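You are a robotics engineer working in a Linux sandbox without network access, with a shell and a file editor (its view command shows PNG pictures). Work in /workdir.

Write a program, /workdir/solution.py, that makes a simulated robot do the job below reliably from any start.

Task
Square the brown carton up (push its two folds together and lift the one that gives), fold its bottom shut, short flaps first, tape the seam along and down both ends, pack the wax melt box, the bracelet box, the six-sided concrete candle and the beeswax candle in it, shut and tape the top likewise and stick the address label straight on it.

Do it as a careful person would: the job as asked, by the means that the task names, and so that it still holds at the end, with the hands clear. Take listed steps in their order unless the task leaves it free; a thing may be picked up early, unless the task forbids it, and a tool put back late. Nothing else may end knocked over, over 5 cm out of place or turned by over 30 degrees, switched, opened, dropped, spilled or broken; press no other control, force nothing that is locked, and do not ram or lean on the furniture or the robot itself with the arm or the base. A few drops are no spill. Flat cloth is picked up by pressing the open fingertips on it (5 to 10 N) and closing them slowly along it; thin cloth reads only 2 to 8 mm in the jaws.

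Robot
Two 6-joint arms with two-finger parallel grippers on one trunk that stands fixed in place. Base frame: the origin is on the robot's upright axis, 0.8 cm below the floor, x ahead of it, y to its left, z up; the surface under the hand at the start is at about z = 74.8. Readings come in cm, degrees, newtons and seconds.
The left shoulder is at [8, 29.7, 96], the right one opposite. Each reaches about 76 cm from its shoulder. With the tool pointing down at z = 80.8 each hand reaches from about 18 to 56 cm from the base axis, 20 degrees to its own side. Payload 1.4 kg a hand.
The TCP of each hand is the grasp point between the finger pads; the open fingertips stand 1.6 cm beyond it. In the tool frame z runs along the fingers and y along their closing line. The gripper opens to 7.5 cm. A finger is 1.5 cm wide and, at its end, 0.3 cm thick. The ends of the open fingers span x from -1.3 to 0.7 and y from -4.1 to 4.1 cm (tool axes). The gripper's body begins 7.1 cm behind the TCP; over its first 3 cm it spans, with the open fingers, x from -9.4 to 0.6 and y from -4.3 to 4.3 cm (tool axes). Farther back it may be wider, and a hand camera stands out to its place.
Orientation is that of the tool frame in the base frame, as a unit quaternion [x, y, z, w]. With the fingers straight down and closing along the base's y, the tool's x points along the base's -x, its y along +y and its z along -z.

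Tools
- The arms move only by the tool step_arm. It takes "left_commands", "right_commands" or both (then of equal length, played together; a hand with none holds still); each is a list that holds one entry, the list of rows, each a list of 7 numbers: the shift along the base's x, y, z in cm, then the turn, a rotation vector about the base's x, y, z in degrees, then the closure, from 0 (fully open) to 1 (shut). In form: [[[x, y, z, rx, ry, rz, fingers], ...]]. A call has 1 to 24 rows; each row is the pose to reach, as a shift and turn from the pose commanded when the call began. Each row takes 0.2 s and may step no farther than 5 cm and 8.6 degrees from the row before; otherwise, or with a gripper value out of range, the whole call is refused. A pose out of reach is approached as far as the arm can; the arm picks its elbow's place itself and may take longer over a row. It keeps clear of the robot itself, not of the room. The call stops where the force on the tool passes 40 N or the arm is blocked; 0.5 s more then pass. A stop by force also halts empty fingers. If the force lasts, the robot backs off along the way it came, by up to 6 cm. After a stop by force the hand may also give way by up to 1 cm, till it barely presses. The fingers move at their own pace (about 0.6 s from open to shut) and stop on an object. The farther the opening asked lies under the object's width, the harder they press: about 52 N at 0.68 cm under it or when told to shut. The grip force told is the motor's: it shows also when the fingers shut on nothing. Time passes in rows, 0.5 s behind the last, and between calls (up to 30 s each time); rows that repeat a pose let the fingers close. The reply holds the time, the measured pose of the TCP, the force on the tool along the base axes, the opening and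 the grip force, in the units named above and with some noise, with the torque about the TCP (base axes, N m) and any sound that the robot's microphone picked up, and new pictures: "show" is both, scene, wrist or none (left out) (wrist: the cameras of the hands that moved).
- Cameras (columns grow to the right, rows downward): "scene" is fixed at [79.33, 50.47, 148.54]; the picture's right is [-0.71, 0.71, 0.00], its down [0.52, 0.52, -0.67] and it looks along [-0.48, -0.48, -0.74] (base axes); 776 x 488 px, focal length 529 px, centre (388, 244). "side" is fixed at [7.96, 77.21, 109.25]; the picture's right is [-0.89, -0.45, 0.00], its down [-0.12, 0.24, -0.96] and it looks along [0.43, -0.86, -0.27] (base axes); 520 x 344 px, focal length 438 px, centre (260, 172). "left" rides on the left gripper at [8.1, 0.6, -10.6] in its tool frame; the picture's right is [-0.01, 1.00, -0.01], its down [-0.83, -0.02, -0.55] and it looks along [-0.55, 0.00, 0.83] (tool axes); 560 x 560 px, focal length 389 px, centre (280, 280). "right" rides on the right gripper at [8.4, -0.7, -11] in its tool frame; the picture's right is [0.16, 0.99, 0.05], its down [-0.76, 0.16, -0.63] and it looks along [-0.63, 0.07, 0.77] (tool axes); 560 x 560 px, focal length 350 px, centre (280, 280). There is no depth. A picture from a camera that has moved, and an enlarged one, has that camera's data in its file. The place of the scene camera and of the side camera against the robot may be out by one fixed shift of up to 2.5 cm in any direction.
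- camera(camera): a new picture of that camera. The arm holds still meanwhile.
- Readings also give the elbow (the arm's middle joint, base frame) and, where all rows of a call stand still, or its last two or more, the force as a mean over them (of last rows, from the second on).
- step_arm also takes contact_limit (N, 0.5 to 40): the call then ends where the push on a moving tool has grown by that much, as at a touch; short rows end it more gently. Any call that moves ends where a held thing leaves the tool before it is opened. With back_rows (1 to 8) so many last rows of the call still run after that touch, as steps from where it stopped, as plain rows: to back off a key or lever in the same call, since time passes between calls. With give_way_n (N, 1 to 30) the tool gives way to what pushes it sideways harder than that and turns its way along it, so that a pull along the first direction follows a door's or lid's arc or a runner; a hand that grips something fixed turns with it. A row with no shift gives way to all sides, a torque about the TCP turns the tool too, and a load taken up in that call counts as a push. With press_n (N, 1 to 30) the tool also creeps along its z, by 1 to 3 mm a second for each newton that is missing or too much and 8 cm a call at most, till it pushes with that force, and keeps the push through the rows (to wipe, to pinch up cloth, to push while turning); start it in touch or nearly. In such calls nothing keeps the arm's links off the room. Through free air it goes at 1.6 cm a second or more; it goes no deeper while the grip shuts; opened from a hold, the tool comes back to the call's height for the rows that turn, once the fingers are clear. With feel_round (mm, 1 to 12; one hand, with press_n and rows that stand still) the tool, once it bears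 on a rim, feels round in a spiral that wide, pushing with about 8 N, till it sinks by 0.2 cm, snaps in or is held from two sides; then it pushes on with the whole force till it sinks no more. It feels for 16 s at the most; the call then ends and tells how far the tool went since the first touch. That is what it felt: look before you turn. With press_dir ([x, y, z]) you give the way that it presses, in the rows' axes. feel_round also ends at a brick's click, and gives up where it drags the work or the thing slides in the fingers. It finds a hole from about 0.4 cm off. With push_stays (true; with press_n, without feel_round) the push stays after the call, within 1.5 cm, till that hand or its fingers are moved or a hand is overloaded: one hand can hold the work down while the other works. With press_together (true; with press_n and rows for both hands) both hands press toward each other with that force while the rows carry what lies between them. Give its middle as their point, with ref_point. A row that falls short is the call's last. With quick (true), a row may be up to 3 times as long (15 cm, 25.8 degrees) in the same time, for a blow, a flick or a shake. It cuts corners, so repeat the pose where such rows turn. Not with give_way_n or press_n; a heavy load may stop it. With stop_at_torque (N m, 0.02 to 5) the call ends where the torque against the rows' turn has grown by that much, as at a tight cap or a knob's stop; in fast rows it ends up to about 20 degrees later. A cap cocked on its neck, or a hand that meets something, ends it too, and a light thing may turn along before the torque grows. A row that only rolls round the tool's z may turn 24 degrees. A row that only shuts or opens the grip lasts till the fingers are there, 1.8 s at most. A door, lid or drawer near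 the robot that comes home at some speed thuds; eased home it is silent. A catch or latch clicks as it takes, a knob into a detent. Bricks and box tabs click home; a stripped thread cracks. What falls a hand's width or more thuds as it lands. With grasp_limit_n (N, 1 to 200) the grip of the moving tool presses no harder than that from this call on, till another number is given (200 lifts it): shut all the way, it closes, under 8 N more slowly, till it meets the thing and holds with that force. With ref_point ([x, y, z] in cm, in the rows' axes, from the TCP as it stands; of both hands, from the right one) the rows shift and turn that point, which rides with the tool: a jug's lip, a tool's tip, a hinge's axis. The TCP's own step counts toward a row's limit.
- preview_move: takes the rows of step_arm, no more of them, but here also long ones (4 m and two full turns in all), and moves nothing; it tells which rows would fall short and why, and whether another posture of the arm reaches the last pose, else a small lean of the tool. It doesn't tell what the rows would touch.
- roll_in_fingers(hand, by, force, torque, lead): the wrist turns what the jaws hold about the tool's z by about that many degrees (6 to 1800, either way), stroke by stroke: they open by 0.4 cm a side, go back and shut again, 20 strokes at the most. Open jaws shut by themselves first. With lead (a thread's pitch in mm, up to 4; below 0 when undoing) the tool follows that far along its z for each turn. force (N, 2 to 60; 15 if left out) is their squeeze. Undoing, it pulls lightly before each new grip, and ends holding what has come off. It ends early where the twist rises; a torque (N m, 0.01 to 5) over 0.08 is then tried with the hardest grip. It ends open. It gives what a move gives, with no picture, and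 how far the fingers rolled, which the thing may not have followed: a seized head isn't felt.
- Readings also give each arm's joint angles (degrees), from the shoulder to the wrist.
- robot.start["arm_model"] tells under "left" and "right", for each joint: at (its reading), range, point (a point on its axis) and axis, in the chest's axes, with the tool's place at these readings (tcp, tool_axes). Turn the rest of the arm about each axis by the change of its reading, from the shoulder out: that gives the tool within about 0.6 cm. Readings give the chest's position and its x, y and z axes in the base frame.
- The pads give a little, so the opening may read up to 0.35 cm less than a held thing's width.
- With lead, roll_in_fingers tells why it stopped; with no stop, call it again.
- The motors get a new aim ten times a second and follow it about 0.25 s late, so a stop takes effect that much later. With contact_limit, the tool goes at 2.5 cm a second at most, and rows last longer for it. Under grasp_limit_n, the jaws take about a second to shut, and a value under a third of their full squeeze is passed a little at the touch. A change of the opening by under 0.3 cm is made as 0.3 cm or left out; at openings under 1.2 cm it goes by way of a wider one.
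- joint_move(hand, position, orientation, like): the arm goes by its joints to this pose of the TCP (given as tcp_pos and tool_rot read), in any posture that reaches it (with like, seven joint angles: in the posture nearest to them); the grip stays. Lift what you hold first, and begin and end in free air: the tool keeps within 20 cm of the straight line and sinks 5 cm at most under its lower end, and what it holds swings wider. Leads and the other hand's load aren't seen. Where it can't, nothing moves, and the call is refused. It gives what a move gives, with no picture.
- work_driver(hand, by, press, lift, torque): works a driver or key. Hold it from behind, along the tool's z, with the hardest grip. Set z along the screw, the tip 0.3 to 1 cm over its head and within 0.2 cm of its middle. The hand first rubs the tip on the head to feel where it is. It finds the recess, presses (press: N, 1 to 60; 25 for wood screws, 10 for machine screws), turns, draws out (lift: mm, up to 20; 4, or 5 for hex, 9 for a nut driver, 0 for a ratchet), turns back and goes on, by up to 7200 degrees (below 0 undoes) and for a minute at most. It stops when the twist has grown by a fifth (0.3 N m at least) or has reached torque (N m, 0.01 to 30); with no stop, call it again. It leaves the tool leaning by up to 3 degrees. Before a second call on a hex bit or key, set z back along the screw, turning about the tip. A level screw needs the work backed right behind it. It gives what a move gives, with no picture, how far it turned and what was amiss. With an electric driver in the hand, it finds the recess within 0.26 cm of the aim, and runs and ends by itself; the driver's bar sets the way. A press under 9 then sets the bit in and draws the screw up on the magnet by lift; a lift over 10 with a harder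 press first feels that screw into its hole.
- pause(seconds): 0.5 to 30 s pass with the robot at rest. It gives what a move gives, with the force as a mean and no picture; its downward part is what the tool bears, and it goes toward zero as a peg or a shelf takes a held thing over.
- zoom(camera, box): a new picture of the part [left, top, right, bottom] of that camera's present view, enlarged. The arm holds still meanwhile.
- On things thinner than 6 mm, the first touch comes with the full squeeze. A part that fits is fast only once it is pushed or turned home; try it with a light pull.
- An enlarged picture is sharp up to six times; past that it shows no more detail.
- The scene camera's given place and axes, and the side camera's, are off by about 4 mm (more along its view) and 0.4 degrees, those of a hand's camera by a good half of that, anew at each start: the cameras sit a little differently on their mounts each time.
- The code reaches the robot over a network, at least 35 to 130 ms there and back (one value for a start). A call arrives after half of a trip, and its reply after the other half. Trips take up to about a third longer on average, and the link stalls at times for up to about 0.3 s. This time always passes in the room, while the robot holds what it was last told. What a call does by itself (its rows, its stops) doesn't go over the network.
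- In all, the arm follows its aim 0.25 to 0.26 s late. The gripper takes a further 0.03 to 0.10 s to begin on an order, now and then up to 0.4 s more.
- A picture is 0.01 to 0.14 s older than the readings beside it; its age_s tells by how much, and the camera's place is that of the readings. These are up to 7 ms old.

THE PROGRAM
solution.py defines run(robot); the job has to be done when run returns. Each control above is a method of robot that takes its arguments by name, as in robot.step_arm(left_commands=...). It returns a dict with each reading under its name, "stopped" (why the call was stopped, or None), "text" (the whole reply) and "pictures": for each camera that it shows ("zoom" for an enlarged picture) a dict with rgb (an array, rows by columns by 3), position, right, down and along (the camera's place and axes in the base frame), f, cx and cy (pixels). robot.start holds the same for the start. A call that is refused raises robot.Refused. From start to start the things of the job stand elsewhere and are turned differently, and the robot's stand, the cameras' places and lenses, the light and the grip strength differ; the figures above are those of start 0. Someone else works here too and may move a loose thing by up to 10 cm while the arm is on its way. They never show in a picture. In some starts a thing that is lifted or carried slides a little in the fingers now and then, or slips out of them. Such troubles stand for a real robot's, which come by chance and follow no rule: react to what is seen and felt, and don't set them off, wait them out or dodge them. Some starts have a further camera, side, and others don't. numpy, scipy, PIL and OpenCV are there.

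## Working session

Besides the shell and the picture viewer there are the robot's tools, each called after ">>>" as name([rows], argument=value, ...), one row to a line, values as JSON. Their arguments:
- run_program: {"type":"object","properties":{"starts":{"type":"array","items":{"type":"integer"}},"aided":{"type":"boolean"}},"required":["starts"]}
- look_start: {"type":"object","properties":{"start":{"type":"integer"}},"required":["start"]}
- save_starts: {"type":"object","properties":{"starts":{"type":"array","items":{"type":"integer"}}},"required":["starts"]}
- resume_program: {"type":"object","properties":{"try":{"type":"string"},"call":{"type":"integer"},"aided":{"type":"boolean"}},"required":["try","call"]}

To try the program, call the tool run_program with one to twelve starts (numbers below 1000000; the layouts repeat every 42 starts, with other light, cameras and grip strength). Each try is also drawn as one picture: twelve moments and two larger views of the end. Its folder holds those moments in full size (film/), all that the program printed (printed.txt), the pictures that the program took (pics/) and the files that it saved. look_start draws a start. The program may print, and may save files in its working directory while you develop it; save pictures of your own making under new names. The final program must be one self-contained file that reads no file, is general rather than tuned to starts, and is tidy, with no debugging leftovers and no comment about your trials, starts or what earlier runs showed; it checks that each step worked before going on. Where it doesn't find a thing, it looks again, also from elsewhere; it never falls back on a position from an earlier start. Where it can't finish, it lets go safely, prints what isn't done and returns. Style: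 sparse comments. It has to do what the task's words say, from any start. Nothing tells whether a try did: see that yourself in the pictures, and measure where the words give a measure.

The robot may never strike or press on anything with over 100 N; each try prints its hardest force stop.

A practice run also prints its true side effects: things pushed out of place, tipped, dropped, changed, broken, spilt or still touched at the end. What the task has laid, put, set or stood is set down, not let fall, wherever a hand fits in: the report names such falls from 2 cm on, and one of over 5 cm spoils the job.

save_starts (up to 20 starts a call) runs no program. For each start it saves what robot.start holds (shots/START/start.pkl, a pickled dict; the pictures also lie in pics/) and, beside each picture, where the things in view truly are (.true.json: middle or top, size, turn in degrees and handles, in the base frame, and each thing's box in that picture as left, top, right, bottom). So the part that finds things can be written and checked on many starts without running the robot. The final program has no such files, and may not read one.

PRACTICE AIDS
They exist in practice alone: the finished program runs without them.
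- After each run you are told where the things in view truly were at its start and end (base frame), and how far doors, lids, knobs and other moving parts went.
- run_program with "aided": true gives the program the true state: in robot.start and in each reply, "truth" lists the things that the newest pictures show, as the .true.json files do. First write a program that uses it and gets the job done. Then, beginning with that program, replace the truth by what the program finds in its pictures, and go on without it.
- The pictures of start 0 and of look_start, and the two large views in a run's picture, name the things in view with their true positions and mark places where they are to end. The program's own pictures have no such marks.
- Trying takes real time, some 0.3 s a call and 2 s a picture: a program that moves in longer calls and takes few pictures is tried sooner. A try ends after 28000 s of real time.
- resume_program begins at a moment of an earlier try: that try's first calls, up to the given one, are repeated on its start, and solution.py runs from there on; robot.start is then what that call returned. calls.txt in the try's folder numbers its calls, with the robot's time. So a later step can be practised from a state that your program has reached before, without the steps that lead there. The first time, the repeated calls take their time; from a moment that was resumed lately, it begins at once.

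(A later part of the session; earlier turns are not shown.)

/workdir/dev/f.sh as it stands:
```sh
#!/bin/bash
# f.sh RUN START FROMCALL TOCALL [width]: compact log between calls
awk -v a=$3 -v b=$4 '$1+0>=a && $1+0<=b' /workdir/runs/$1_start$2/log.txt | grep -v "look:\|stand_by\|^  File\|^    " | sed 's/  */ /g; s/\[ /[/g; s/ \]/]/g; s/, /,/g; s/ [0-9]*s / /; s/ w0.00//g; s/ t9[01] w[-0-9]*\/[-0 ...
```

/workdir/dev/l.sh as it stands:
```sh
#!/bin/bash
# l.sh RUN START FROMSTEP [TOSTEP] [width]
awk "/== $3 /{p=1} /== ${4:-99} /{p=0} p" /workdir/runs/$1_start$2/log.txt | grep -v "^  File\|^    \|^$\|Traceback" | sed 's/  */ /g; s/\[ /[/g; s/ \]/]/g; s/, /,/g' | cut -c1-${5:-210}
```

>>> resume_program(try="076_start44", call=256, aided=true)

```text
start 44: the program ran to its end; ended at 636 s after 51 calls; force stops 0; side effects: none; picture: runs/079_start44/film.png
truly, at the start (base frame, cm): brown carton middle [47.5, 6.8, 74.3], turned -91.0 degrees; wax melt box middle [50.8, 45.7, 75.5], turned -172.0 degrees; brown carton inside top [42.8, 7.0, 82.0], turned -91.0 degrees; bracelet box middle [61.2, 30.7, 75.7], turned -45.0 degrees; six-sided concrete candle middle [49.0, 27.1, 76.3], turned 179.0 degrees; beeswax candle middle [38.6, 22.5, 78.0], turned 14.0 degrees; address label middle [51.1, -45.8, 81.6], turned -73.0 degrees; brown carton back bottom flap middle [38.0, -7.9, 75.2], turned to 0.0 degrees (shut 90.0, open 0.0); brown carton right bottom flap middle [38.3, -10.9, 74.6], turned to -0.0 degrees (shut 90.0, open 0.0); brown carton front bottom flap middle [38.4, 7.1, 74.3], turned to 0.0 degrees (shut 90.0, open 0.0); brown carton back wall middle [47.1, -8.1, 75.2], turned to 178.0 degrees (shut 90.0, open 0.0); brown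 carton left bottom flap middle [38.8, 10.1, 75.0], turned to 0.0 degrees (shut 90.0, open 0.0); brown carton right wall middle [47.0, -11.2, 74.6], turned to 2.0 degrees (shut 90.0, open 0.0); brown carton left wall middle [47.6, 9.8, 75.0], turned to 2.0 degrees (shut 90.0, open 0.0); brown carton back top flap middle [56.3, -8.4, 75.2], turned to 0.0 degrees (shut 90.0, open 0.0); brown carton right top flap middle [55.8, -11.4, 74.6], turned to -0.0 degrees (shut 90.0, open 0.0)
truly, at the end (base frame, cm): brown carton middle [39.6, 10.3, 79.6], turned 68.0 degrees; wax melt box middle [50.8, 45.7, 75.5], turned -172.0 degrees; bracelet box middle [61.2, 30.7, 75.7], turned -45.0 degrees; six-sided concrete candle middle [40.5, 25.7, 76.3], turned 179.0 degrees; beeswax candle middle [40.1, 35.8, 78.0], turned 45.0 degrees; address label middle [51.1, -45.8, 81.6], turned -73.0 degrees; brown carton front top flap middle [39.6, 10.3, 88.8], turned to 0.4 degrees (shut 90.0, open 0.0); brown carton right top flap middle [52.0, 20.8, 86.2], turned to -63.8 degrees (shut 90.0, open 0.0); brown carton back top flap middle [53.8, 5.2, 88.7], turned to 3.9 degrees (shut 90.0, open 0.0); brown carton left top flap middle [41.5, -5.4, 86.2], turned to -65.1 degrees (shut 90.0, open 0.0); brown carton right wall middle [50.9, 17.6, 79.6], turned to 87.4 degrees (shut 90.0, open 0.0); brown carton left wall middle [42.7, -2.2, 79.6], turned to 87.4 degrees (shut 90.0, open 0.0); brown carton back wall middle [54.0, 5.1, 79.6], turned to 92.6 degrees (shut 90.0, open 0.0); brown carton front bottom flap middle [43.1, 8.9, 74.3], turned to 90.3 degrees (shut 90.0, open 0.0); brown carton right bottom flap middle [49.6, 14.0, 74.7], turned to 90.0 degrees (shut 90.0, open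 0.0); brown carton left bottom flap middle [44.0, 1.4, 74.7], turned to 90.0 degrees (shut 90.0, open 0.0)
truly, parts that move: brown carton back bottom flap turns from 90 (shut) to 0 (open) degrees: 0 at the start, 0 to 90.3 on the way, 90.3 at the end; brown carton right bottom flap turns from 90 (shut) to 0 (open) degrees: -0 at the start, -0 to 92.6 on the way, 90 at the end; brown carton front bottom flap turns from 90 (shut) to 0 (open) degrees: 0 at the start, 0 to 90.4 on the way, 90.3 at the end; brown carton back wall turns from 90 (shut) to 0 (open) degrees: 178 at the start, 92.6 to 178 on the way, 92.6 at the end; brown carton left bottom flap turns from 90 (shut) to 0 (open) degrees: 0 at the start, 0 to 92.3 on the way, 90 at the end; brown carton right wall turns from 90 (shut) to 0 (open) degrees: 2 at the start, 2 to 87.4 on the way, 87.4 at the end; brown carton left wall turns from 90 (shut) to 0 (open) degrees: 2 at the start, 2 to 87.4 on the way, 87.4 at the end; brown carton back top flap turns from 90 (shut) to 0 (open) degrees: 0 at the start, 0 to 5.7 on the way, 3.9 at the end
cpu 6 s, 238 MB
```

```bash
cd /workdir && dev/l.sh 079 44 7 8 150; sed -n 110,217p src/f_goods.py; sed -n 1,150p src/i_pack.py
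```

```text
256 520s == 7 turn_over
256 520s side 0.07289517056239261 0.0 12.0 [-0.04 0.2 -0.98] 8.0
256 520s side 0.23220143966311707 -36.0 12.0 [-0.61 -0.06 -0.79] 7.0
258 528s carry_by_walls:1874 L[42.8 6.2 86.9] F[0 0 4] w0.00 m9 C[45.2,2.9,87.0] y-146 t90 w87/- B92,93,90,90 T1,0,0,- 
259 531s carry_by_walls:1874 R[55.5 -12.5 86.8] F[-10 3 3] w0.00 m7 C[45.2,2.9,87.0] y-146 t90 w87/93 B92,93,90,90 T-,-,0,6 
260 534s carry_by_walls:1882 L[44.7 3.3 87.2] F[-8 9 4] w0.00 m11 R[53.2 -9.7 86.6] F[12 -8 -2] w0.00 m6 C[45.1,3.1,87.0] y-146 t90 w87/93 B92,93,90,9
260 534s slack 0.17
261 537s carry_by_walls:1882 L[45.7 7.7 87.2] F[-5 8 4] w0.00 m11 R[46.1 -7.7 86.4] F[4 -11 -5] w0.00 m12 C[46.2,7.6,87.0] y-177 t90 w87/93 B92,93,90,
261 537s slack 0.31
262 540s carry_by_walls:1882 L[45.1 11.3 86.8] F[-6 -2 4] w0.00 m8 R[46.8 -11.4 86.8] F[1 2 -4] w0.00 m20 C[46.1,7.7,87.0] y-176 t90 w87/93 B92,93,90,
262 540s slack -7.05
262 540s side 0.0 8.0 8.0 [-0.11 0.16 -0.98] 10.0
262 540s side 0.2711498278116074 0.0 12.0 [-0.04 -0.2 -0.98] 7.0
263 542s carry_by_walls:1874 L[41.3 11. 83.2] F[0 3 4] w0.00 m9 C[46.1,7.7,87.0] y-176 t90 w-/93 B92,93,90,90 T-,0,0,5 
264 546s carry_by_walls:1874 R[43.3 -11.6 82.9] F[-4 2 4] w0.00 m8 C[46.1,7.7,87.0] y-176 t90 w-/93 B92,93,90,90 T-,0,0,5 
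265 548s carry_by_walls:1882 L[41.6 7.4 83.3] F[-3 7 5] w0.00 m14 R[42.6 -7.9 82.8] F[7 -6 -5] w0.00 m6 C[46.3,7.5,87.1] y-176 t90 w-/93 B92,92,90,90 
265 548s slack 0.32
267 558s carry_by_walls:1882 L[41.8 7.4 94.1] F[-1 9 1] w0.00 m15 R[42.8 -7.9 93.7] F[9 -10 -3] w0.00 m6 C[43.4,7.6,88.5] y-3 t93 w87/93 B91,91,90,90 
267 558s slack 0.41
268 563s carry_by_walls:1882 L[45.3 7.7 90.8] F[-4 12 11] w0.00 m15 R[47.1 -7.3 91.] F[-7 -2 6] w0.00 m7 C[45.5,7.9,85.9] y4 t92 w87/93 B91,91,90,90 T
268 563s slack 0.58
269 567s carry_by_walls:1882 L[48.6 7.8 83.1] F[-7 8 3] w0.00 m14 R[49.9 -7.2 84.] F[-1 -7 2] w0.00 m6 C[47.1,7.7,81.8] y1 t91 w87/93 B91,90,90,90 T-,
269 567s slack 0.55
270 569s carry_by_walls:1882 L[48.6 11.6 82.7] F[-1 -2 -4] w0.00 m10 R[50.3 -10.8 83.2] F[2 1 1] w0.00 m7 C[47.7,7.8,79.6] y0 t90 w87/93 B90,90,90,90 
270 569s slack -6.76
271 572s look:829 L[40.7 12.8 96.2] F[6 1 -2] w0.00 m12 C[47.7,7.8,79.6] y0 t90 w87/93 B90,90,-,90 T1,-0,0,5 
273 574s look:829 R[43.6 -15.6 96.7] F[7 -3 -1] w0.00 m9 C[47.7,7.8,79.6] y0 t90 w87/93 B90,-,90,90 T1,-0,0,5 
275 574s tube 0.54 [47.73 0.37 74.04 2.29 180.] ERR[-0.3 0.2 0.1] 2 C[47.7,7.8,79.6] y0 t90 w87/93 B90,-,90,90 T1,-0,0,5
        views = [self.rig.view(arm)] + ([self.rig.scene(arm.point(), 20)] if item is self.gun else [])
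        R = arm.pose()[1] @ grasp.R.T
        origin = arm.point(PAD) - R @ grasp.point
        sliding = frame(Z, grasp.R[:, 1])

        def model(x):
            return placed(item.model(np.r_[np.zeros(5), item.x[5:]]), *(R @ part for part in slid(x)))

        def slid(x):
            S = turn(sliding @ x[3:])
            return origin @ R + sliding @ x[:3] + grasp.point - S @ grasp.point, S

        guesses = [vec(0, 0, 0, 0, pitch, 0) for pitch in (0, -12, 12)]
        found = best_fit(model, guesses, (.6, .15, .6, 1, 5, 1), views, window=.7, slack=.3)
        log('inhand', item.name, round(found.evidence, 2), found.x.round(1), miss(item, np.r_[R @ slid(found.x)[0], 0, 0, 0, item.x[6]]))
        if found.evidence < .4:
            return grasp
        shift, S = slid(found.x)
        return grasp._replace(point=(grasp.point + origin @ R - shift) @ S, R=S.T @ grasp.R)

    def put(self, item, site, grasp):
        arm = item.held
        self.go(arm, site, above(grasp, 5), .7)
        grasp = self.in_hand(item, grasp)
        self.play(site, {arm: [above(grasp, .1)]})
        self.release(item, site, max(item.span + 2, 5))
        self.play(site, {arm: [above(grasp, 5.5)]}, 2)

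    def room_for(self, item, sites, zone):
        """The gap between the item, at each of the sites, and those points of the zone that are low enough."""
        low = zone[zone[:, 2] < self.level + item.height + 1, :2]
        centres = seen_from_base(sites[..., None, :], Aim(item.discs, np.eye(3))).point[..., :2]
        return (KDTree(low).query(centres)[0] - item.discs[:, 2]).min(-1)

    def awkward(self, item, sites):
        """How hard it is to take the item from the sites in the grasp that the work with it needs."""
        roll = np.arange(0, 360, max(item.period, 60))
        flaws = lack(margin(postures(self.arm_for(item), sites, [grasp_on(item, item.tilt, r) for r in roll])), 15)
        return np.minimum(flaws.min(-1), 3 + 9 * (item is self.gun)) + np.minimum(flaws, 3).mean(-1) / 5

    def card_behind(self, item):
        """The instruction card's room, cut back as far as the item shows it to be free."""
        ahead = toward(self.table[3])
        return placed(self.fixed[1:], max(0, ((corners(item.shape) - self.table[:3]) @ ahead).max() - 41) * ahead, np.eye(3))

    def neighbours(self, item):
        return self.screens(item, self.carton) if self.carton.model is lying_carton else self.screens(item)

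    def plan_shift(self, item, sites, price, lying=0):
        """A grasp, the grasp as it sets the item down (upright if it can), and its pose at the best of the sites."""
        arm, others = self.arm_for(item), self.neighbours(item)
        centres = seen_from_base(sites[:, None], Aim(item.discs, np.eye(3))).point
        price = (price + 2 * lack(self.room_for(item, sites, dots(others) * (X + Y)), 5)
                 + 4 * lack((self.inset(centres) - item.discs[:, 2]).min(1), 2))
        handy = np.argsort(price + self.rig.random.uniform(0, .8, len(price)))[:400]
        roll, tilt, cant = grid(range(0, 360, item.period), range(-15, 56, 5), (-10, 0, 10) if item.period == 180 else [0])
        if item.x[5]:
            roll, tilt, cant = grid((-90, 90), range(-135, 136, 5), [0])
            others += self.fixed[:1]
        up = rolled(grasp_on(item, tilt, roll, cant), item.x[5])
        q = postures(arm, item.x, [up, above(up, 6)])
        cost = ((tilt - item.tilt + lying * sin(roll)) / 50) ** 2 + abs(cant) / 10
        easy = np.argsort(cost + lack(margin(q).min(1), 10) + lack(self.rig.gap(arm, q, 7, others).min(1), 1))[:12]
        k, g = (values.astype(int) for values in grid(handy, easy))
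        down = rolled(grasp_on(item, tilt[g], roll[g]), lying)
        q = np.concatenate([q[g], postures(arm, sites[k], [down, above(down, 5.5)])], 1)
        cost = cost[g] + price[k] + norm(q[:, 0] - q[:, 2], axis=1) / 300
        best, flaw = self.rig.choose({arm: q}, cost, 1, opening=7, shape=others + self.card_behind(item))
        log('shift', item.name, sites[k[best]], 'flaw %.1f price %.1f' % (flaw, price[k[best]]), margin(q[best]).round(), tilt[g[best]], cant[g[best]])
        if flaw > 2.5 and item.x[5] > lying:
            radial = abs(sin(sites[:, 3] - heading(sites[:, :3] - shoulder(1))))
            return self.plan_shift(item, sites + vec(0, 0, item.width / 2, 0), price + 3 * radial, 90)
        if flaw > 2.5 and item is not self.gun and not lying:
            return self.coax(item)
        return one_of(up, g[best]), one_of(down, best), np.r_[sites[k[best]], 0, lying, item.x[6]]

    def shift(self, item, sites, price):
        _, item.grasp, item.x = self.pick(item, lambda: self.plan_shift(item, sites, price))
        self.put(item, item.x, item.grasp)

    def set_aside(self, item, zone):
        """Moves the item to a handy place outside the zone."""
        sites = np.stack(grid(range(22, 68, 2), item.side * np.arange(10, 70, 2), [self.level + item.foot], range(0, 360, 15)), -1)
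        self.shift(item, sites, 2 * lack(self.room_for(item, sites, zone), 3) + self.awkward(item, sites) / 2)

    def coax(self, good):
        """Draws a good that can't be gripped where it lies nearer with a fingertip."""
        arm, length, width = self.left, good.length, good.width
        way, offset, tilt, direction, roll = grid(range(0, 360, min(good.period, 90)), (-.25, 0, .25), range(0, 61, 10),
                                                  range(-60, 61, 20), range(-90, 91, 30))
        outward = heading(good.x[:3] - shoulder(1)) - good.x[3]
        ends = (way % 180 == 0) & (good.period > 60)
        if good.period <= 60:
            way = way + 90
        side = toward(way + 90) * (offset * np.where(ends, width, length))[:, None]
        touch = toward(way) * np.where(ends, length, width)[:, None] / 2 + side + 1.3 * Z
        R = leaning(tilt, outward + direction, outward + direction + roll)
        aims = [Aim(touch + toward(way) * out + up * Z, R, 1) for out, up in ((3.2, 4), (3.2, 0), (-2.5, 0), (-1.5, 5))]
        turning = (good.period > 60) * ~ends * offset * np.sign(sin(2 * outward))
        cost = 4 * (1 - cos(way - outward)) + (tilt / 60) ** 2 + (roll / 90) ** 2 + abs(offset) - 4 * turning
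        best, flaw = self.rig.choose({arm: postures(arm, good.x, aims)}, cost, 1, opening=0,
                                     shape=self.neighbours(good) + self.fixed[:1] + self.card_behind(good))
        log('coax', flaw, way[best], offset[best], tilt[best], direction[best], roll[best], outward)
        if flaw > 3:
            raise Failed(f'the {good.name} is out of reach')
        aims = [one_of(aim, best) for aim in aims]
        self.go(arm, good.x, aims[0])
        self.play(good.x, {arm: aims[1:]}, .7)


# ---------------------------------------------------------------- packing and labelling

FLOOR = 2 * BOARD
SPREAD_FLAP = ((12, 0, 5.5), (0, 0, 5.5), (-20, 2, 5.5), (-45, 4, 5.3), (-70, 5, 5), (-95, 6, 4.5), (-110, 7, 4.3))
LABEL_SPOT = vec(-1, -3.1, 0)


def canted(good, grasp, rotvec):
    """The grasp as it sets the good down on one edge, which keeps the wrist off the long flaps."""
    S = turn(rotvec)
    return grasp._replace(point=dot(S, grasp.point[..., None, :]) + good.width / 2 * sin(norm(rotvec, axis=-1))[..., None] * Z,
                          R=S @ grasp.R)


def pinch_label(azimuth, dip, flip):
    """Level jaws on the free end of the label, at the corner that they come from."""
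    z = toward(azimuth) * cos(dip)[..., None] - np.multiply.outer(sin(dip), Z)
    point = -5.6 * X - np.multiply.outer(np.clip(azimuth / 13, -2.6, 2.6), Y)
    return Aim(point, frame(z, np.multiply.outer(flip, Z)), by=ZERO)


def lay_label(azimuth, flip, top, height):
    """The label's far end comes to the carton first, and both its sides are level."""
    level = pinch_label(azimuth, 0 * azimuth, flip)
    return level._replace(point=level.point + LABEL_SPOT + np.multiply.outer(top + height, Z),
                          R=turn(np.multiply.outer(6.5 * height, Y)) @ level.R)


def press_label(top, R, x, z, down=0.):
    return Aim(LABEL_SPOT + vec(x, 0, top + z), R, 1, -down * Z)


class Packer(Taper):
    def packing_site(self):
        sites = self.sites(range(36, 52), range(-4, 13), range(40, 86, 5))
        aims = {arm: [push_short_flap(arm.side, TALL, *stage) for stage in ((-110, 0, 4.3, -1), (-85, 0, 9.5), (100, 0, 4.3))]
                for arm in self.rig.arms}
        aims[self.right] += [pinch_right_flap(TALL), above(pinch_right_flap(TALL), 5)]
        aims[self.left] += [Aim(vec(5 * end, 0, z), leaning(-12, 90 + 90 * end, 90 + 90 * end)) for end in (-1, 1) for z in (2, 19)]
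        cost = norm((sites - vec(44, 2, self.level, 45)) / vec(10, 10, 1, 30), axis=1)
        return self.choose_site(sites, cost, FOOTPRINT, aims)

    def open_top(self):
        """Bends the short flaps outward, which leaves room for the hand."""
        carton, arms = self.carton, self.rig.arms
        self.watch(*arms)
        self.carry(self.packing_site())

        def both(*stages):
            return {arm: [push_short_flap(arm.side, TALL, *stage, -1) for stage in stages] for arm in arms}

        for _ in range(3):
            for arm, (aim,) in both((9, 0, 10)).items():
                self.go(arm, carton.x, aim)
            self.play(carton.x, both(*SPREAD_FLAP), .7)
            self.rig.wait(6)
            self.play(carton.x, both((-80, 0, 4.5), (-40, 0, 6), (-20, 0, 10)), 1.5)
            carton.x[[NEAR_FLAP, FAR_FLAP]] = -60
            self.watch(*arms)
            if carton.x[[NEAR_FLAP, FAR_FLAP]].max() < -45:
                return
        raise Failed('the top flaps do not stay open')

    def slot(self, good):
        """The boxes go on each other at the far end, the concrete candle to the near end, the tall one between."""
        lower, upper, concrete, _ = self.goods
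        furthest = LONG / 2 - .7 - good.length / 2
        if good is lower:
            return vec(furthest, 0, FLOOR)
        if good is upper:
            return vec(min(furthest, lower.packed[0] + .3), lower.packed[1], FLOOR + lower.height)
        if good is concrete:
            return vec(-furthest, -.5, FLOOR)
        spots = np.stack(grid(np.arange(-5, 1, .2), [1.4], [FLOOR]), -1)
        gaps = [box.packed[0] - box.length / 2 - spots[:, 0] for box in (lower, upper)]
        return spots[np.min(gaps + [norm(spots - concrete.packed[:3], axis=1) - concrete.length / 2], 0).argmax()]

    def in_carton(self, slot):
        site = self.carton.x
        return np.concatenate([site[:3] + slot[..., :3] @ spin(site[3]).T, site[3] + slot[..., 3:]], -1)

    def restage(self, good):
        self.set_aside(good, np.vstack([self.work_zone(), dots(self.carton.shape) * (X + Y)]))

    def plan_packing(self, good):
        """A grasp, the grasp once the good is lifted, the cant to set it down with, and its slot."""
        arm, box = self.left, good.period == 180
        if good.x[5]:
            return self.restage(good)
        tilts, alongs = grid(range(-25, 16, 5), np.linspace(0, .33, 4) * good.length if box else [0])
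        rolls, cants = grid(range(0, 360, good.period), (0, -10, 10) if box else [0])
        up = grasp_on(good, *np.broadcast_arrays(tilts[:, None], rolls, cants, alongs[:, None]))
        q = postures(arm, good.x, [up, above(up, 6)])
        picks = lack(margin(q).min(-1), 10) + lack(self.rig.gap(arm, q, 7, self.screens(good)).min(-1), 1) + abs(cants) / 20
        g, way, x, y, lean = grid(range(len(tilts)), np.add.outer((0, 180), [0] if box else (0, -10, 10)), (0, -.3),
                                  (0, -.5, .5, -1, 1), (0, -6, 6, -11, 11) if good.height < good.length else [0])
        g = g.astype(int)
        k, ideal = picks.argmin(1)[g], self.slot(good)
        slots = np.c_[ideal + np.c_[x * np.sign(ideal[0]), y, 0 * x], way - rolls[k]]
        leans = lean[:, None] * toward(rolls[k])
        down = canted(good, grasp_on(good, tilts[g], rolls[k], 0, alongs[g]), leans)
        q = postures(arm, self.in_carton(slots), [above(down, height) for height in (0, 4, 8, 12)])
        cost = picks.min(1)[g] + abs(x) + abs(y) / 4 + alongs[g] / 10 + abs(tilts[g]) / 100 + abs(lean) / 25
        best, flaw = self.rig.choose({arm: q}, cost, 1.3, opening=good.width + .6, shape=self.screens(good), alone=True)
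        g, k = g[best], k[best]
        log('pack', good.name, slots[best], 'flaw %.1f pick %.1f' % (flaw, picks[g, k]), margin(q[best]).round(), self.rig.gap(arm, q[best], good.width + .6, self.screens(good), True), tilts[g], alongs[g], cants[k], lean[best])
        if picks[g, k] + flaw > 3 and not good.restaged:
            good.restaged = True
            return self.restage(good)
        return (*(grasp_on(good, tilts[g], rolls[k], cant, alongs[g]) for cant in (cants[k], 0)), leans[best], slots[best])

    def follow_carton(self):
        for good in self.goods:
            if good.packed is not None:
                good.x[:4] = self.in_carton(good.packed)

    def pack_one(self, good):
        carton, arm = self.carton, self.left
        _, grasp, lean, slot = self.pick(good, lambda: self.plan_packing(good))
        for _ in range(3):
            before = carton.x
            self.go(arm, self.in_carton(slot), above(grasp, 12.5 - slot[2]), .7)
            self.watch()
            if norm((carton.x - before)[:2]) < 1:
                break
        grasp = canted(good, self.in_hand(good, grasp), lean)
        found = fit(standing_carton, carton.x, STANDING_SPREAD, [self.rig.view(arm)], .8, slack=.3)
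        log('refine', found.evidence, found.x - carton.x, miss(carton, found.x))
        if found.evidence > .35:
            carton.x = found.x
        self.follow_carton()
        site, hover = self.in_carton(slot), above(grasp, 11.5 - slot[2])
        self.play(site, {arm: [hover]})
        track = self.settle(arm, site, hover)
        self.play(track, {arm: [above(grasp, .25)]}, contact_limit=22)
        self.release(good, site, good.width + 1)
        good.packed = slot
        self.play(track, {arm: [hover]}, 1.5)
        if not self.recognise(good, [self.rig.view(arm), self.rig.look(arm, good.middle, 30, 75)], 3):
            raise Failed(f'the {good.name} is not where it was set down')
        self.note_slot(good)
        log('packed', good.packed, slot)

    def note_slot(self, good):
        site = self.carton.x
        slot = np.r_[(good.x[:3] - site[:3]) @ spin(site[3]), good.x[3] - site[3]]
        if abs(slot[0]) < LONG / 2 and abs(slot[1]) < SHORT / 2:
            good.packed = slot
```

```bash
cd /workdir && sed -n 150,178p src/i_pack.py; sed -n '/^class Thing/,/^class Gun/p' src/e_survey.py; sed -n '/def recognise/,$p' src/e_survey.py
```

```text
            good.packed = slot

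    def pack(self):
        self.rig.stand_by(self.right)
        for good in self.goods:
            if good.upset:
                self.note_slot(good)
            if good.packed is None:
                self.pack_one(good)
        self.things = [thing for thing in self.things if thing not in self.goods]

    def fold_top_short_flaps(self):
        self.watch(*self.rig.arms)
        self.clear_long_flaps()
        if not any(self.bend_short_flaps(angle, 8) > 48 for angle in (100, 106, 110)):
            raise Failed('the short flaps do not stay folded')

    def plan_label(self, top):
        """The grasp on the label, and the aim that lays it."""
        arm, carton = self.right, self.carton
        azimuth, dip, flip, height = grid(range(-50, 61, 5), (8, 12, 16, 22), (1, -1), (1.6, 2.2, 2.8, 3.4))
        grasp, lay = pinch_label(azimuth, dip, flip), lay_label(azimuth, flip, top, height)
        q = np.concatenate([postures(arm, self.feeder.x, [grasp, above(grasp, 0, 4), above(grasp, 8, 3)]),
                            postures(arm, carton.x, [lay, above(lay, 0, 7), above(lay, 6)])], 1)
        gaps = self.rig.gap(arm, q, 1.2, carton.shape, True)
        cost = (abs(azimuth - 25) / 60 + abs(dip - 12) / 12 + abs(height - 2) / 2
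                + lack(gaps[:, :3].min(1), 1.5) + lack(gaps[:, 3:].min(1), .7))
        best, flaw = self.rig.choose({arm: q}, cost, 1.5, opening=2, shape=self.obstacles(self.feeder, carton), alone=True)
        log('label', flaw, azimuth[best], dip[best], flip[best], height[best], margin(q[best]).round(), gaps[best])
class Thing:
    """A model, its parameters as last seen, how far they may be off, and the turns to try in a search."""

    held, grasp, upset = None, None, False

    def __init__(self, name, model, x, spread, yaws):
        self.name, self.model, self.x, self.spread, self.yaws = name, model, vec(x), vec(spread), yaws

    def guesses(self, reach, views, count):
        return search(self.model, self.x, reach, self.yaws, views, self.spread[0], count)

    def see(self, x, views):
        self.x = x

    @property
    def shape(self):
        return self.model(self.x)

    @property
    def middle(self):
        points = corners(self.shape)
        return (points.min(0) + points.max(0)) / 2


class Good(Thing):
    """One of the things to pack. Like the gun, it is gripped across its y axis; discs cover it from above."""

    side, squeeze, weight, tilt, foot = 1, 14, 0., -5, 0.

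    def __init__(self, name, parts, size, period, place):
        super().__init__(name, partial(rigid, parts(*size)), (*place, 0, 0, 0, 1),
                         (1, 1, 0, 8, 0, 0, .04), range(0, period, 15))
        self.nominal, self.period, self.packed, self.restaged = vec(size), period, None, False

    length = property(lambda self: self.nominal[0] * self.x[6])
    width = property(lambda self: self.nominal[1] * self.x[6])
    height = property(lambda self: self.nominal[2] * self.x[6])
    span = property(lambda self: self.length if self.x[5] else self.width)
    hold = property(lambda self: (.75 * self.height - .3) * Z)

    def guesses(self, reach, views, count):
        """A candle that has been upset may lie on its side."""
        if not self.upset or self.period == 180:
            return super().guesses(reach, views, count)
        topple = vec(0, 0, self.width / 2, 0, 0, 90, 0)
        standing = self.x - self.x[5] / 90 * topple
        return (search(self.model, standing, reach, self.yaws, views, 1, count)
                + search(self.model, standing + topple, reach, range(0, 360, 15), views, 1, 2 * count))

    def see(self, x, views):
        ways = [x, x + np.r_[self.height * attitude(x)[:, 2], 180, 0, 0, 0]] if x[5] and self.period == 60 else [x]
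        self.x = max(ways, key=lambda x: evidence(self.model(x)[-1:], views, self.model(x)[:-1], .5))

    @property
    def discs(self):
        if self.period < 180:
            return vec([(0, 0, self.length / 2)])
        return vec([(end * self.length / 4, 0, .62 * self.width) for end in (-1, 1)])


class Gun(Thing):
    def recognise(self, thing, views, reach=0):
        """Updates the thing's place if the views show it there or within reach."""
        guesses = [thing.x, *thing.guesses(reach, views, 3)] if reach else [thing.x]
        spread = thing.spread * (np.arange(len(thing.x)) < 5)
        found = best_fit(thing.model, guesses, spread, views, screens=self.screens(thing))
        log('see', thing.name, round(found.evidence, 2), found.x, miss(thing, found.x))
        if found.evidence < SURE - .05 or not self.vacant(thing, found.x):
            return False
        thing.see(found.x, views)
        return True

    def find(self, arm, thing, distance=28.):
        """Looks at the thing anew, since it may have been moved."""
        views = [self.rig.look(arm, thing.middle, distance), self.rig.scene(thing.middle, 24)]
        if not self.recognise(thing, views, 13):
            self.find_all(arm, [thing], (21, 21), views)
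        return views[:1]

    def find_carton(self, views):
        """Finds the flat carton, which also serves as the pattern for calibrating arms and cameras."""
        def sight(view, guesses, window):
            return best_fit(lying_carton, guesses, (3, 3, 1, 5, 0), [view], window=window, slack=12)

        guess, best = vec(*self.on_table(45, 5), -90, FLAT), Fit(0, None, None)
        for view in views[::6] + views[1::3]:
            found = sight(view, search(lying_carton, guess, (21, 28), range(-88, 90, 8), [view], 2, 3), 2)
            best = max(best, found, key=lambda found: found.evidence)
            if best.evidence > .55:
                break
        x = best.x
        sightings = [sight(view, search(lying_carton, x, 7, (-6, 0, 6), [view], 1.5, 2), 1.5) for view in views]
        x = self.calibrate(x, views, sightings)
        reverse = x + vec(*SHORT * toward(x[3]), 180, 0)
        if evidence(lying_carton(reverse), views) > evidence(lying_carton(x), views) + .02:
            x = reverse
        log('rev', evidence(lying_carton(reverse), views), evidence(lying_carton(x), views), vec([s.evidence for s in sightings]))
        x = self.calibrate(x, views, [sight(view, [x], .7) for view in views])
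        self.level = x[2]
        self.carton = Thing('carton', lying_carton, x, (1.5, 1.5, 0, 5, 0), range(-30, 31, 6))
        self.things = [self.carton]

    def calibrate(self, guess, views, sightings):
        """Sets the errors of arms and cameras under which the sightings agree, and returns what they show."""
        rig = self.rig

        def marks(x, place):
            points = upright([vec([-10, -12, 0], [-10, 12, 0], [25, 12, 0], [25, -12, 0], [7, 0, 15])], x)[0]
            return (points - place[0]) @ place[1]

        def residuals(state):
            rig.left.error, rig.right.error = state[:36].reshape(2, -1) * ARM_ERROR
            rig.scene_error = state[36:42] * SCENE_ERROR
            x[:4] = guess[:4] + 10 * state[42:]
            misses = vec([(marks(x, view.locate()) - points).ravel() for view, points in seen]) / .35
            size = dot(misses, misses)[:, None] / 40 + 1e-9
            return np.r_[state, (misses * np.sqrt(np.log1p(size) / size)).ravel()]

        seen = [(view, marks(found.x, found.places[0])) for view, found in zip(views, sightings) if found.evidence > .35]
        if len(seen) < 8:
            raise Failed('the carton was not found')
        x = guess.copy()
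        r = residuals(least_squares(residuals, np.zeros(46), ftol=1e-3).x)
        log('calibrated', x, len(seen), norm(r[:42]), norm(r[46:].reshape(-1, 15), axis=1).round(1))
        if norm(r[:42]) > 8:
            raise Failed('the views of the carton do not agree')
        for view in views:
            view.put(view.locate())
        return x
```

```bash
cd /workdir && dev/f.sh 076 45 315 385 190 's/ B[-0-9,]* / /'
```

```text
315 == 9 pack
319 see wax melt box 0.74 [69.27 29.73 75. 76.51 0. 0. 0.93] ERR[-0.4 0. 0.1] -0 k0.98
319 pack wax melt box [5.8 0.5 0.7 0.] flaw 0.7 pick 38.1 [37. 37. 30. 22.] [0.65 0.67 0.69 1.08] -15.0 0.0 10.0 6.0
322 see wax melt box 0.73 [69.29 29.88 75. 76.57 0. 0. 0.93] ERR[-0.4 0.2 0.1] -0 k0.98
322 shift wax melt box [42. 34. 75. 15.] flaw 34.9 price 0.3 [-22. -24. 2. 5.] 45.0 -10.0
322 coax 0.06410391589447859 270.0 -0.25 50.0 20.0 0.0 -76.68339905602917
323 coax:1276 L[74.1 26.6 80.4] F[-14 3 2] m9 C[39.7,10.2,80.4] y64 T-,-62,-,1 
324 coax:1277 L[69.7 27.6 80.9] F[1 1 -4] m11 C[39.7,10.2,80.4] y64 T-,-62,-,1 
327 see wax melt box 0.77 [64.4 30.4 75. 75.92 0. 0. 0.93] ERR[-0.4 -0.2 0.1] -0 k0.98
327 shift wax melt box [42. 34. 75. 180.] flaw 5.9 price 0.3 [12. 3. 22. 13.] -15.0 10.0
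327 coax 0.0 270.0 -0.25 40.0 0.0 0.0 -75.52225702144813
328 coax:1276 L[69.2 27.3 80.5] F[0 1 2] m20 C[39.7,10.2,80.4] y64 T-,-62,-,1 
329 coax:1277 L[64.7 28.3 80.9] F[2 -2 -4] m29 C[39.7,10.2,80.4] y64 T-,-62,0,1 
332 see wax melt box 0.71 [61.23 31.68 75. 231.91 0. 0. 0.93] ERR[-0.6 -0.1 0.1] -0 k0.98
332 shift wax melt box [44. 34. 75. 165.] flaw 10.1 price 0.5 [34. 30. 9. 12.] 45.0 10.0
332 coax 0.0 180.0 0.0 30.0 0.0 0.0 -230.16339615551365
333 coax:1276 L[65.4 37.5 80.4] F[-13 -2 1] m19 C[39.7,10.2,80.4] y64 T-,-62,0,1 
334 coax:1277 L[62.8 33.7 80.9] F[2 0 -3] m23 C[39.7,10.2,80.4] y64 T-,-62,0,1 
337 see wax melt box 0.66 [59.81 28.61 75. 240.19 0. 0. 0.93] ERR[-0.6 0.1 0.1] 2 k0.98
337 shift wax melt box [42. 34. 75. 0.] flaw 10.0 price 0.3 [5. 5. 45. 35.] 0.0 0.0
337 coax 0.0 90.0 -0.25 30.0 -40.0 0.0 -241.66653568393323
338 coax:1276 L[63.4 23.8 80.6] F[-5 1 1] m21 C[39.7,10.2,80.4] y64 T-,-62,0,1 
339 coax:1277 L[59.6 26.3 81.] F[1 1 -4] m25 C[39.7,10.2,80.4] y64 T-,-62,0,1 
342 see wax melt box 0.68 [58.08 31.21 75. 398.3 0. 0. 0.93] ERR[-0.3 0.3 0.1] 0 k0.98
358 wax melt box 0.56 [48.46 7.93 75. 334.44 0. 0. 0.92] ERR[-9.9 -23. 0.1] 26 k0.97
358 shift wax melt box [42. 34. 75. 0.] flaw 3.8 price 0.2 [49. 53. 17. 21.] 30.0 0.0
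358 coax 2.6261357403860273 270.0 -0.25 20.0 -20.0 30.0 -361.90384390294525
359 coax:1276 L[43.5 4.8 80.7] F[6 3 14] m24 C[39.5,10.1,80.4] y64 t89 w88/92 T-64,-,-0,1 
360 coax:1277 !!STOP stopped in row 6 (left hand): the force on the tool passed its limit at 47 N 
360 !!TROUBLE stopped in row 6 (left hand): the force on the tool passed its limit at 47 N 
361 withdraw:2176 L[45.4 5.5 88.5] F[-9 4 -2] m28 C[39.5,10.1,80.4] y64 T-64,-62,-0,1 
367 watch 0.68 [46.1 6.7 75. 64.1 91.2 0.1 -64.4 1.4 -61.5 90.] ERR[-0.4 -0.2 0.2] 0 C[39.5,10.1,80.4] y64 T-64,-62,-0,1
371 see bracelet box 0.71 [53.66 36.04 75. 109.39 0. 0. 0.92] ERR[-0.6 -0.1 0.1] -1 k1.00
371 pack bracelet box [2.42 -1.57 3.12 180.] flaw 0.0 pick 0.0 [36. 29. 21. 12.] [1.32 1.23 1.47 2.19] 0.0 1.5344287049292955 0.0 6.0
372 pick:1156 L[53.3 37.2 81.9] F[-10 -2 0] w7.11 m16 C[39.5,10.1,80.4] y64 T-,-62,-0,1 
373 see bracelet box 0.69 [53.95 35.93 75. 110.03 0. 0. 0.92] ERR[-0.4 -0.2 0.1] 0 k1.00
373 see bracelet box 0.73 [53.85 35.96 75. 110. 0. 0. 0.92] ERR[-0.4 -0.1 0.1] -0 k1.00
374 pick:1160 L[53.4 37. 76.5] F[1 0 3] w7.11 m15 C[39.5,10.1,80.4] y64 T-,-62,-0,1 
375 take:1129 L[53.5 37.1 76.4] F[-9 -1 0] w5.07 m15 C[39.5,10.1,80.4] y64 T-,-62,-0,1 
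376 pick:1163 L[53.3 37.1 81.8] F[0 0 -3] w5.07 m15 C[39.5,10.1,80.4] y64 T-,-62,-0,1 
379 pack_one:2027 L[48.3 7. 88.8] F[-10 6 -2] w5.07 m5 C[39.5,10.1,80.4] y64 T-64,-62,-0,1 
380 watch 0.62 [46.1 6.7 75. 64.2 91.3 0.6 -64.1 1.3 -60.4 90.] ERR[-0.4 -0.3 0.2] 0 C[39.5,10.1,80.4] y64 T-64,-62,-0,1
381 inhand bracelet box 0.77 [-0. -0. -0.6 0. -0.4 0.1] ERR[-0.3 0.1 -0.2] 26 k1.00
382 refine 0.4460344559987583 [-0.15 -0.29 0. -0.02 0.75 1.76 0. 1.44 0. 0.] ERR[-0.6 -0.6 0.2] 0
383 pack_one:2038 L[47.4 6.9 88.1] F[9 -5 1] w5.07 m19 C[39.5,10.1,80.4] y64 T-64,-62,-0,1 
384 settle:1124 L[48. 6.5 88.8] F[-5 4 -4] w5.07 m17 C[39.5,10.1,80.4] y64 T-64,-62,-0,1 
385 settle:1124 L[47.6 6.9 88.4] F[9 -6 1] w5.07 m18 C[39.5,10.1,80.4] y64 T-64,-62,-0,1 
```

```bash
cd /workdir && sed -n '/^class Gun/,/def recognise/p' src/e_survey.py; sed -n '/def work_zone/,/def watch_tube/p' src/g_carton.py | head -60; sed -n '215,310p' src/d_rig.py
```

```text
class Gun(Thing):
    side, squeeze, weight, tilt, foot = -1, 200, 4., 43, 2.9
    period, span, height, hold = 360, 2., 5.7, vec(-5.1, -1.9, -1.2)
    discs = vec((-14, -1.9, 2), (-10, -1.9, 2.5), (-5, -1.9, 2.5), (3.7, .9, 5.4), (9, -3, 3), (13.5, -4, 2.5))

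    def __init__(self, place):
        super().__init__('tape gun', partial(rigid, GUN_PARTS), (*place + self.foot * Z, 0, 0, 0, 1),
                         (1.5, 1.5, 0, 6, 0, 0, 0), range(-108, 109, 12))


class Bench:
    """What stands where, as the cameras tell it."""

    def __init__(self, robot):
        self.rig = Rig(robot, self.obstacles)
        self.left, self.right = self.rig.arms
        self.level, self.things = TABLE_LEVEL, []
        self.fixed = [cuboid(14, 120, -90, 90, 60, TABLE_LEVEL + 11), cuboid(62, 120, -50, 50, 60, TABLE_LEVEL + 30)]

    def obstacles(self, *but):
        return self.fixed + self.screens(*but)

    def screens(self, *but):
        return [solid for thing in self.things if not thing.held and thing not in but for solid in thing.shape]

    def on_table(self, x, y):
        return vec(x, y, self.level)

    def survey(self):
        rig, views, overviews = self.rig, [], []
        for arm in rig.arms:
            rig.stand_by(rig.other(arm))
            postures = []
            for distance in (44, 38, 34, 32, 32, 32):
                views.append(rig.look(arm, self.on_table(45, 0), distance, 55, None, postures))
                postures.append(arm.q)
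            for x, y in ((52, 24), (42, 48)):
                overviews.append(rig.look(arm, self.on_table(x, y * arm.side), 42, 65))
        rig.stand_by(self.right)
        views.append(rig.scene(self.on_table(47, 0), 26))
        overviews += [rig.scene(self.on_table(47, y), radius) for y, radius in ((34, 28), (-36, 28), (0, 70))]
        self.find_carton(views)
        for view in overviews:
            view.put(view.locate())
        self.find_table([views[0], views[6], *overviews[1::2], overviews[-1]])
        self.gun = Gun(self.on_table(50, -35))
        self.feeder = Thing('label', feeder_shape, (50, -42, self.level + 7.5, 0), (1.5, 1.5, .2, 6), range(-96, 97, 12))
        self.goods = [Good(*good, self.on_table(48, 27)) for good in GOODS]
        self.find_all(self.right, [self.gun, self.feeder], (28, 28), [*overviews[2:4], overviews[5]], views)
        self.find_all(self.left, self.goods, (28, 35), [views[0], *overviews[:2], overviews[4]], views[1:])
        self.fixed, self.gun_home = furniture_shape(self.table), self.gun.x[:4].copy()

    def find_table(self, views):
        guesses = search(table_shape, (*self.on_table(26, 0), 0), vec(14, 28), range(-12, 13, 2), views, 2, 8)
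        found = best_fit(table_shape, guesses, (3, 3, 0, 3), views, window=2)
        log('table', found.evidence, found.x)
        if found.evidence < .4:
            raise Failed('the table was not found')
        self.table = found.x

    def inset(self, points):
        """How far the points lie inside the free part of the table."""
        local = (points - self.table[:3]) @ spin(self.table[3])
        return np.minimum(22.5 - abs(local[..., 0] - 22.5), TABLE_WIDTH / 2 - abs(local[..., 1]))

    def find_all(self, arm, things, reach, views, further=()):
        """Searches round the things' places, takes the surest first, and looks from elsewhere for the rest."""
        missing = list(things)
        for attempt in range(4):
            found, screens = [], self.screens(*missing)
            for thing in missing:
                for x in thing.guesses(vec(reach), views, 7):
                    best = sorted([*views, *further], key=lambda view: -len(view.support(thing.model(x))))[:5]
                    found.append((fit(thing.model, x, thing.spread, best, thing.spread[0], screens), thing))
            for result, thing in sorted(found, key=lambda item: -item[0].evidence):
                if thing in missing and result.evidence > SURE and self.vacant(thing, result.x):
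                    log(thing.name, round(result.evidence, 2), result.x, miss(thing, result.x))
                    thing.see(result.x, views)
                    missing.remove(thing)
                    self.things += [thing] * (thing not in self.things)
            if not missing:
                return
            missing[0].upset = attempt > 0 or missing[0].upset
            spots = missing[0].x[:2] + vec(reach) * self.rig.random.uniform(-.6, .6, (4, 2))
            views, further = [self.rig.look(arm, self.on_table(*spot), 36) for spot in spots], views
        raise Failed(f'the {missing[0].name} was not found')

    def vacant(self, thing, x):
        return clearance(corners(thing.model(x)[:1]).mean(0)[None], 0, self.screens(thing, self.carton)) > .5

    def recognise(self, thing, views, reach=0):
    def work_zone(self):
        points = np.stack(grid(range(28, 65), range(-20, 19), [self.level]), -1)
        return points[norm(points - self.on_table(46, -1), 3, axis=1) < 18]

    def drag(self):
        """Slides the flat carton under two fingertips to where both hands reach its folds."""
        for _ in range(8):
            self.find(self.left, self.carton, 36)
            now = self.carton.x[:4]
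            off = wrap(self.goal - now)
            if norm(off[:2]) < 2.2 and abs(off[3]) < 5:
                return
            way = [self.drag_way(self.goal, f) for f in np.linspace(0, min(1, 50 / (abs(off[3]) + 1)) ** .67, 5)]
            back = spin(-(now[3] + way[-1][3]) / 2)
            nearer = np.interp((now[:3] + SHORT / 2 * toward(now[3]))[0], (42, 52), (0, 4))
            aims = {}
            for arm in self.rig.arms:
                point = SHORT / 2 * X + back @ vec(-nearer, 10 * arm.side, 1.2)
                tilt = np.arange(8, 36, 3)
                R = back @ leaning(tilt, -30 * arm.side, 0)
                q = np.concatenate([postures(arm, site, [Aim(point, R)]) for site in way], 1)
                aims[arm] = Aim(point, R[np.argmin(lack(margin(q).min(1), 10) + tilt / 20)], 1)
                self.go(arm, now, above(aims[arm], 5))
            self.play(now, {arm: [above(aim, .7)] for arm, aim in aims.items()}, 2)
            pressing = dict(press_n=4, press_dir=[0, 0, -1])
            self.rig.move({arm: [arm.order] for arm in aims}, rest=6, **pressing)
            paths = {}
            for arm, aim in aims.items():
                along = [seen_from_base(site, above(aim, .7)) for site in way]
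                paths[arm] = [arm.to(b.point + 1.6 * unit(b.point - a.point), b.R) for a, b in zip(along, along[1:])]
            self.rig.move(paths, .7, **pressing)
            self.play(way[-1], {arm: [above(aim, 7)] for arm, aim in aims.items()}, 2)
            self.carton.x[:4] = way[-1]
            self.rig.stand_by(self.right)
        raise Failed('the flat carton does not slide into place')

    def break_open(self, attempt):
        """Pushes the flat carton's folds together at their creases and lifts the right one as it gives."""
        site, arms = self.carton.x, self.rig.arms
        openings, push = {self.left: 0, self.right: (1.1, .8, 1.45)[attempt % 3]}, min(24 + 3 * attempt, 31)
        tops = dict.fromkeys(arms, 0)

        def both(out, lift, *forces):
            return {arm: [poke_fold(arm.side, openings[arm], out, tops[arm] + lift[arm is self.right], *forces)]
                    for arm in arms}

        def arc(*stages):
            paths = {arm: [] for arm in arms}
            for corner, force in stages:
                fold = right_fold(corner)
                (left,), (right,) = both(0, (0, 0), force, force * fold[2] / 30).values()
                paths[self.left].append(left)
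                paths[self.right].append(right._replace(point=right.point + fold - right_fold(FLAT)))
            self.play(site, paths, .9, rest=2)

        for arm, (aim,) in both(1.3, (3, 3)).items():
            self.go(arm, site, aim)
        touching = both(1.3, (-.7, -.7))
        self.play(site, touching, rest=2)
        tops = {arm: arm.point(aim.by)[2] - self.level for arm, (aim,) in touching.items()}
            while way[-1] != 1:
                way.append(before[way[-1]])
            links = [tuple(sorted(link)) for link in zip(way, way[1:])]
            if all(link in lacks for link in links):
                break
            for i, j in set(links) - set(lacks):
                lacks[i, j] = shortfall(np.linspace(nodes[i], nodes[j], 3 + int(lengths[i, j] / 3))).max()
                costs[i, j] = costs[j, i] = costs[i, j] + 200 * lacks[i, j]
        worst = max(lacks[link] for link in links)
        log(*['tight route', worst, tight, count] * int(worst > .7))
        if worst > .7 and count < 40:
            return self.route(arm, start, goal, opening, count + 16)
        if worst > 2.2:
            raise Failed(f'no free way for the {arm.hand} arm')
        return nodes[way]

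    def travel(self, arm, order, pace=1.):
        """Takes the arm through free air to the order."""
        if arm.adrift:
            with suppress(self.robot.Refused):
                self.call('joint_move', hand=arm.hand, position=arm.order.p.tolist(),
                          orientation=Rotation.from_matrix(arm.order.R).as_quat().tolist())
                arm.adrift = False
        opening = arm.width if order.grip is None else max(arm.width, 7.5 * (1 - order.grip))
        way = self.route(arm, inverse(arm.side, *arm.order[:2]), inverse(arm.side, *order[:2]), opening)
        orders = []
        for a, b in zip(way, way[1:]):
            p, R, _ = skeleton(arm.side, np.linspace(a, b, 11))
            rate = max(norm(np.diff(p, axis=0), axis=1).max() / 4.4, norm(turn_of(R[1:] @ R[:-1].mT), axis=1).max() / 8)
            orders += [arm.at(q, order.grip) for q in np.linspace(a, b, 2 + int(10 * rate / pace))]
        self.move({arm: orders[1:]}, 4.8, 8.4)

    def stand_by(self, arm):
        """Puts the hand up at its own side, out of the other one's way and of the scene camera's sight."""
        swing, eye = arm.side * np.arange(30, 91, 10), told_place(self.scene_picture)[0]
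        q = arm.joints(shoulder(arm.side) + 25 * toward(swing) + 5 * Z, leaning(25, swing, swing))
        centres, radii = arm.balls(q, 7.5)
        sights = unit(np.stack(grid(range(32, 62, 6), range(-18, 22, 6), (76, 88)), -1) - eye)
        hiding = (norm(np.cross(sights[:, None, None], centres - eye), axis=-1) < radii + 1).any(-1).mean(0)
        order = arm.at(q[np.argmin(hiding + abs(swing) / 500)])
        if norm(order.p - arm.order.p) > 2:
            self.travel(arm, order)

    def masks(self, riding=None):
        result = []
        for arm in self.arms:
            centres, radii = (values[len(arm.load):] for values in arm.balls())
            result.append((centres, radii * 1.3 + .1 if arm is riding else radii + .6))
        return result

    def view(self, arm):
        picture = self.call('camera', camera=arm.hand)['pictures'][arm.hand]
        view, q = View(picture, arm.camera(), VIEW_SPREAD, self.masks(arm)), arm.q
        view.locate = lambda: arm.camera(q)
        return view

    def scene(self, target, radius):
        """The scene camera's view of a ball round the target."""
        whole = self.scene_picture

        def locate():
            return twisted(told_place(whole), self.scene_error)

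        d = (target - locate()[0]) @ locate()[1]
        size = vec(whole['rgb'].shape[1::-1])
        half = size / 2 * np.clip(2 * radius * whole['f'] / d[2] / size[1], .2, 1)
        middle = np.clip(size / 2 + whole['f'] * d[:2] / d[2], half, size - half)
        box = np.r_[middle - half, middle + half].round().astype(int).tolist()
        view = View(self.call('zoom', camera='scene', box=box)['pictures']['zoom'], locate(),
                    vec(.3, .3, .3, .05, .05, .05), self.masks())
        view.locate = locate
        return view

    def look(self, arm, target, distance=32., slope=55., bearing=None, unlike=()):
        """A hand camera's view of the target, from about that far, that steeply and along that bearing."""
        count = 4000
        far, steep = distance * self.random.uniform(.75, 1.5, count), slope + self.random.uniform(-25, 25, count)
        ahead = heading(target - shoulder(arm.side)) + self.random.normal(0, 70, count)
        sight = toward(ahead) * cos(steep)[:, None] - np.outer(sin(steep), Z)
        eyes = target - far[:, None] * sight
        R = frame(sight, self.random.normal(size=(count, 3))) @ turn(-13 * X) @ arm.mount[1].T
        q = arm.joints(eyes, R, arm.mount[0])
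        cost = norm(q - arm.q, axis=1) / 70 + (4 * np.log(far / distance)) ** 2 + ((steep - slope) / 20) ** 2
        if bearing is not None:
            cost += (wrap(ahead - bearing) / 35) ** 2
        for earlier in unlike:
            cost += 6 * np.exp(-norm(q - earlier, axis=1) / 70)
        centres, radii = self.other(arm).balls()
        along = np.clip(sight @ (target - centres).T, 8, far[:, None])
        beside = norm(target - centres - along[..., None] * sight[:, None], axis=2) - radii
        cost += np.maximum(0, 7 - beside.min(1)) / 2
        best, flaw = self.choose({arm: q}, cost, room=4)
        if flaw > 2:
            raise Failed(f'the {arm.hand} camera finds no viewpoint')
        self.travel(arm, arm.at(q[best]))
        return self.view(arm)
```

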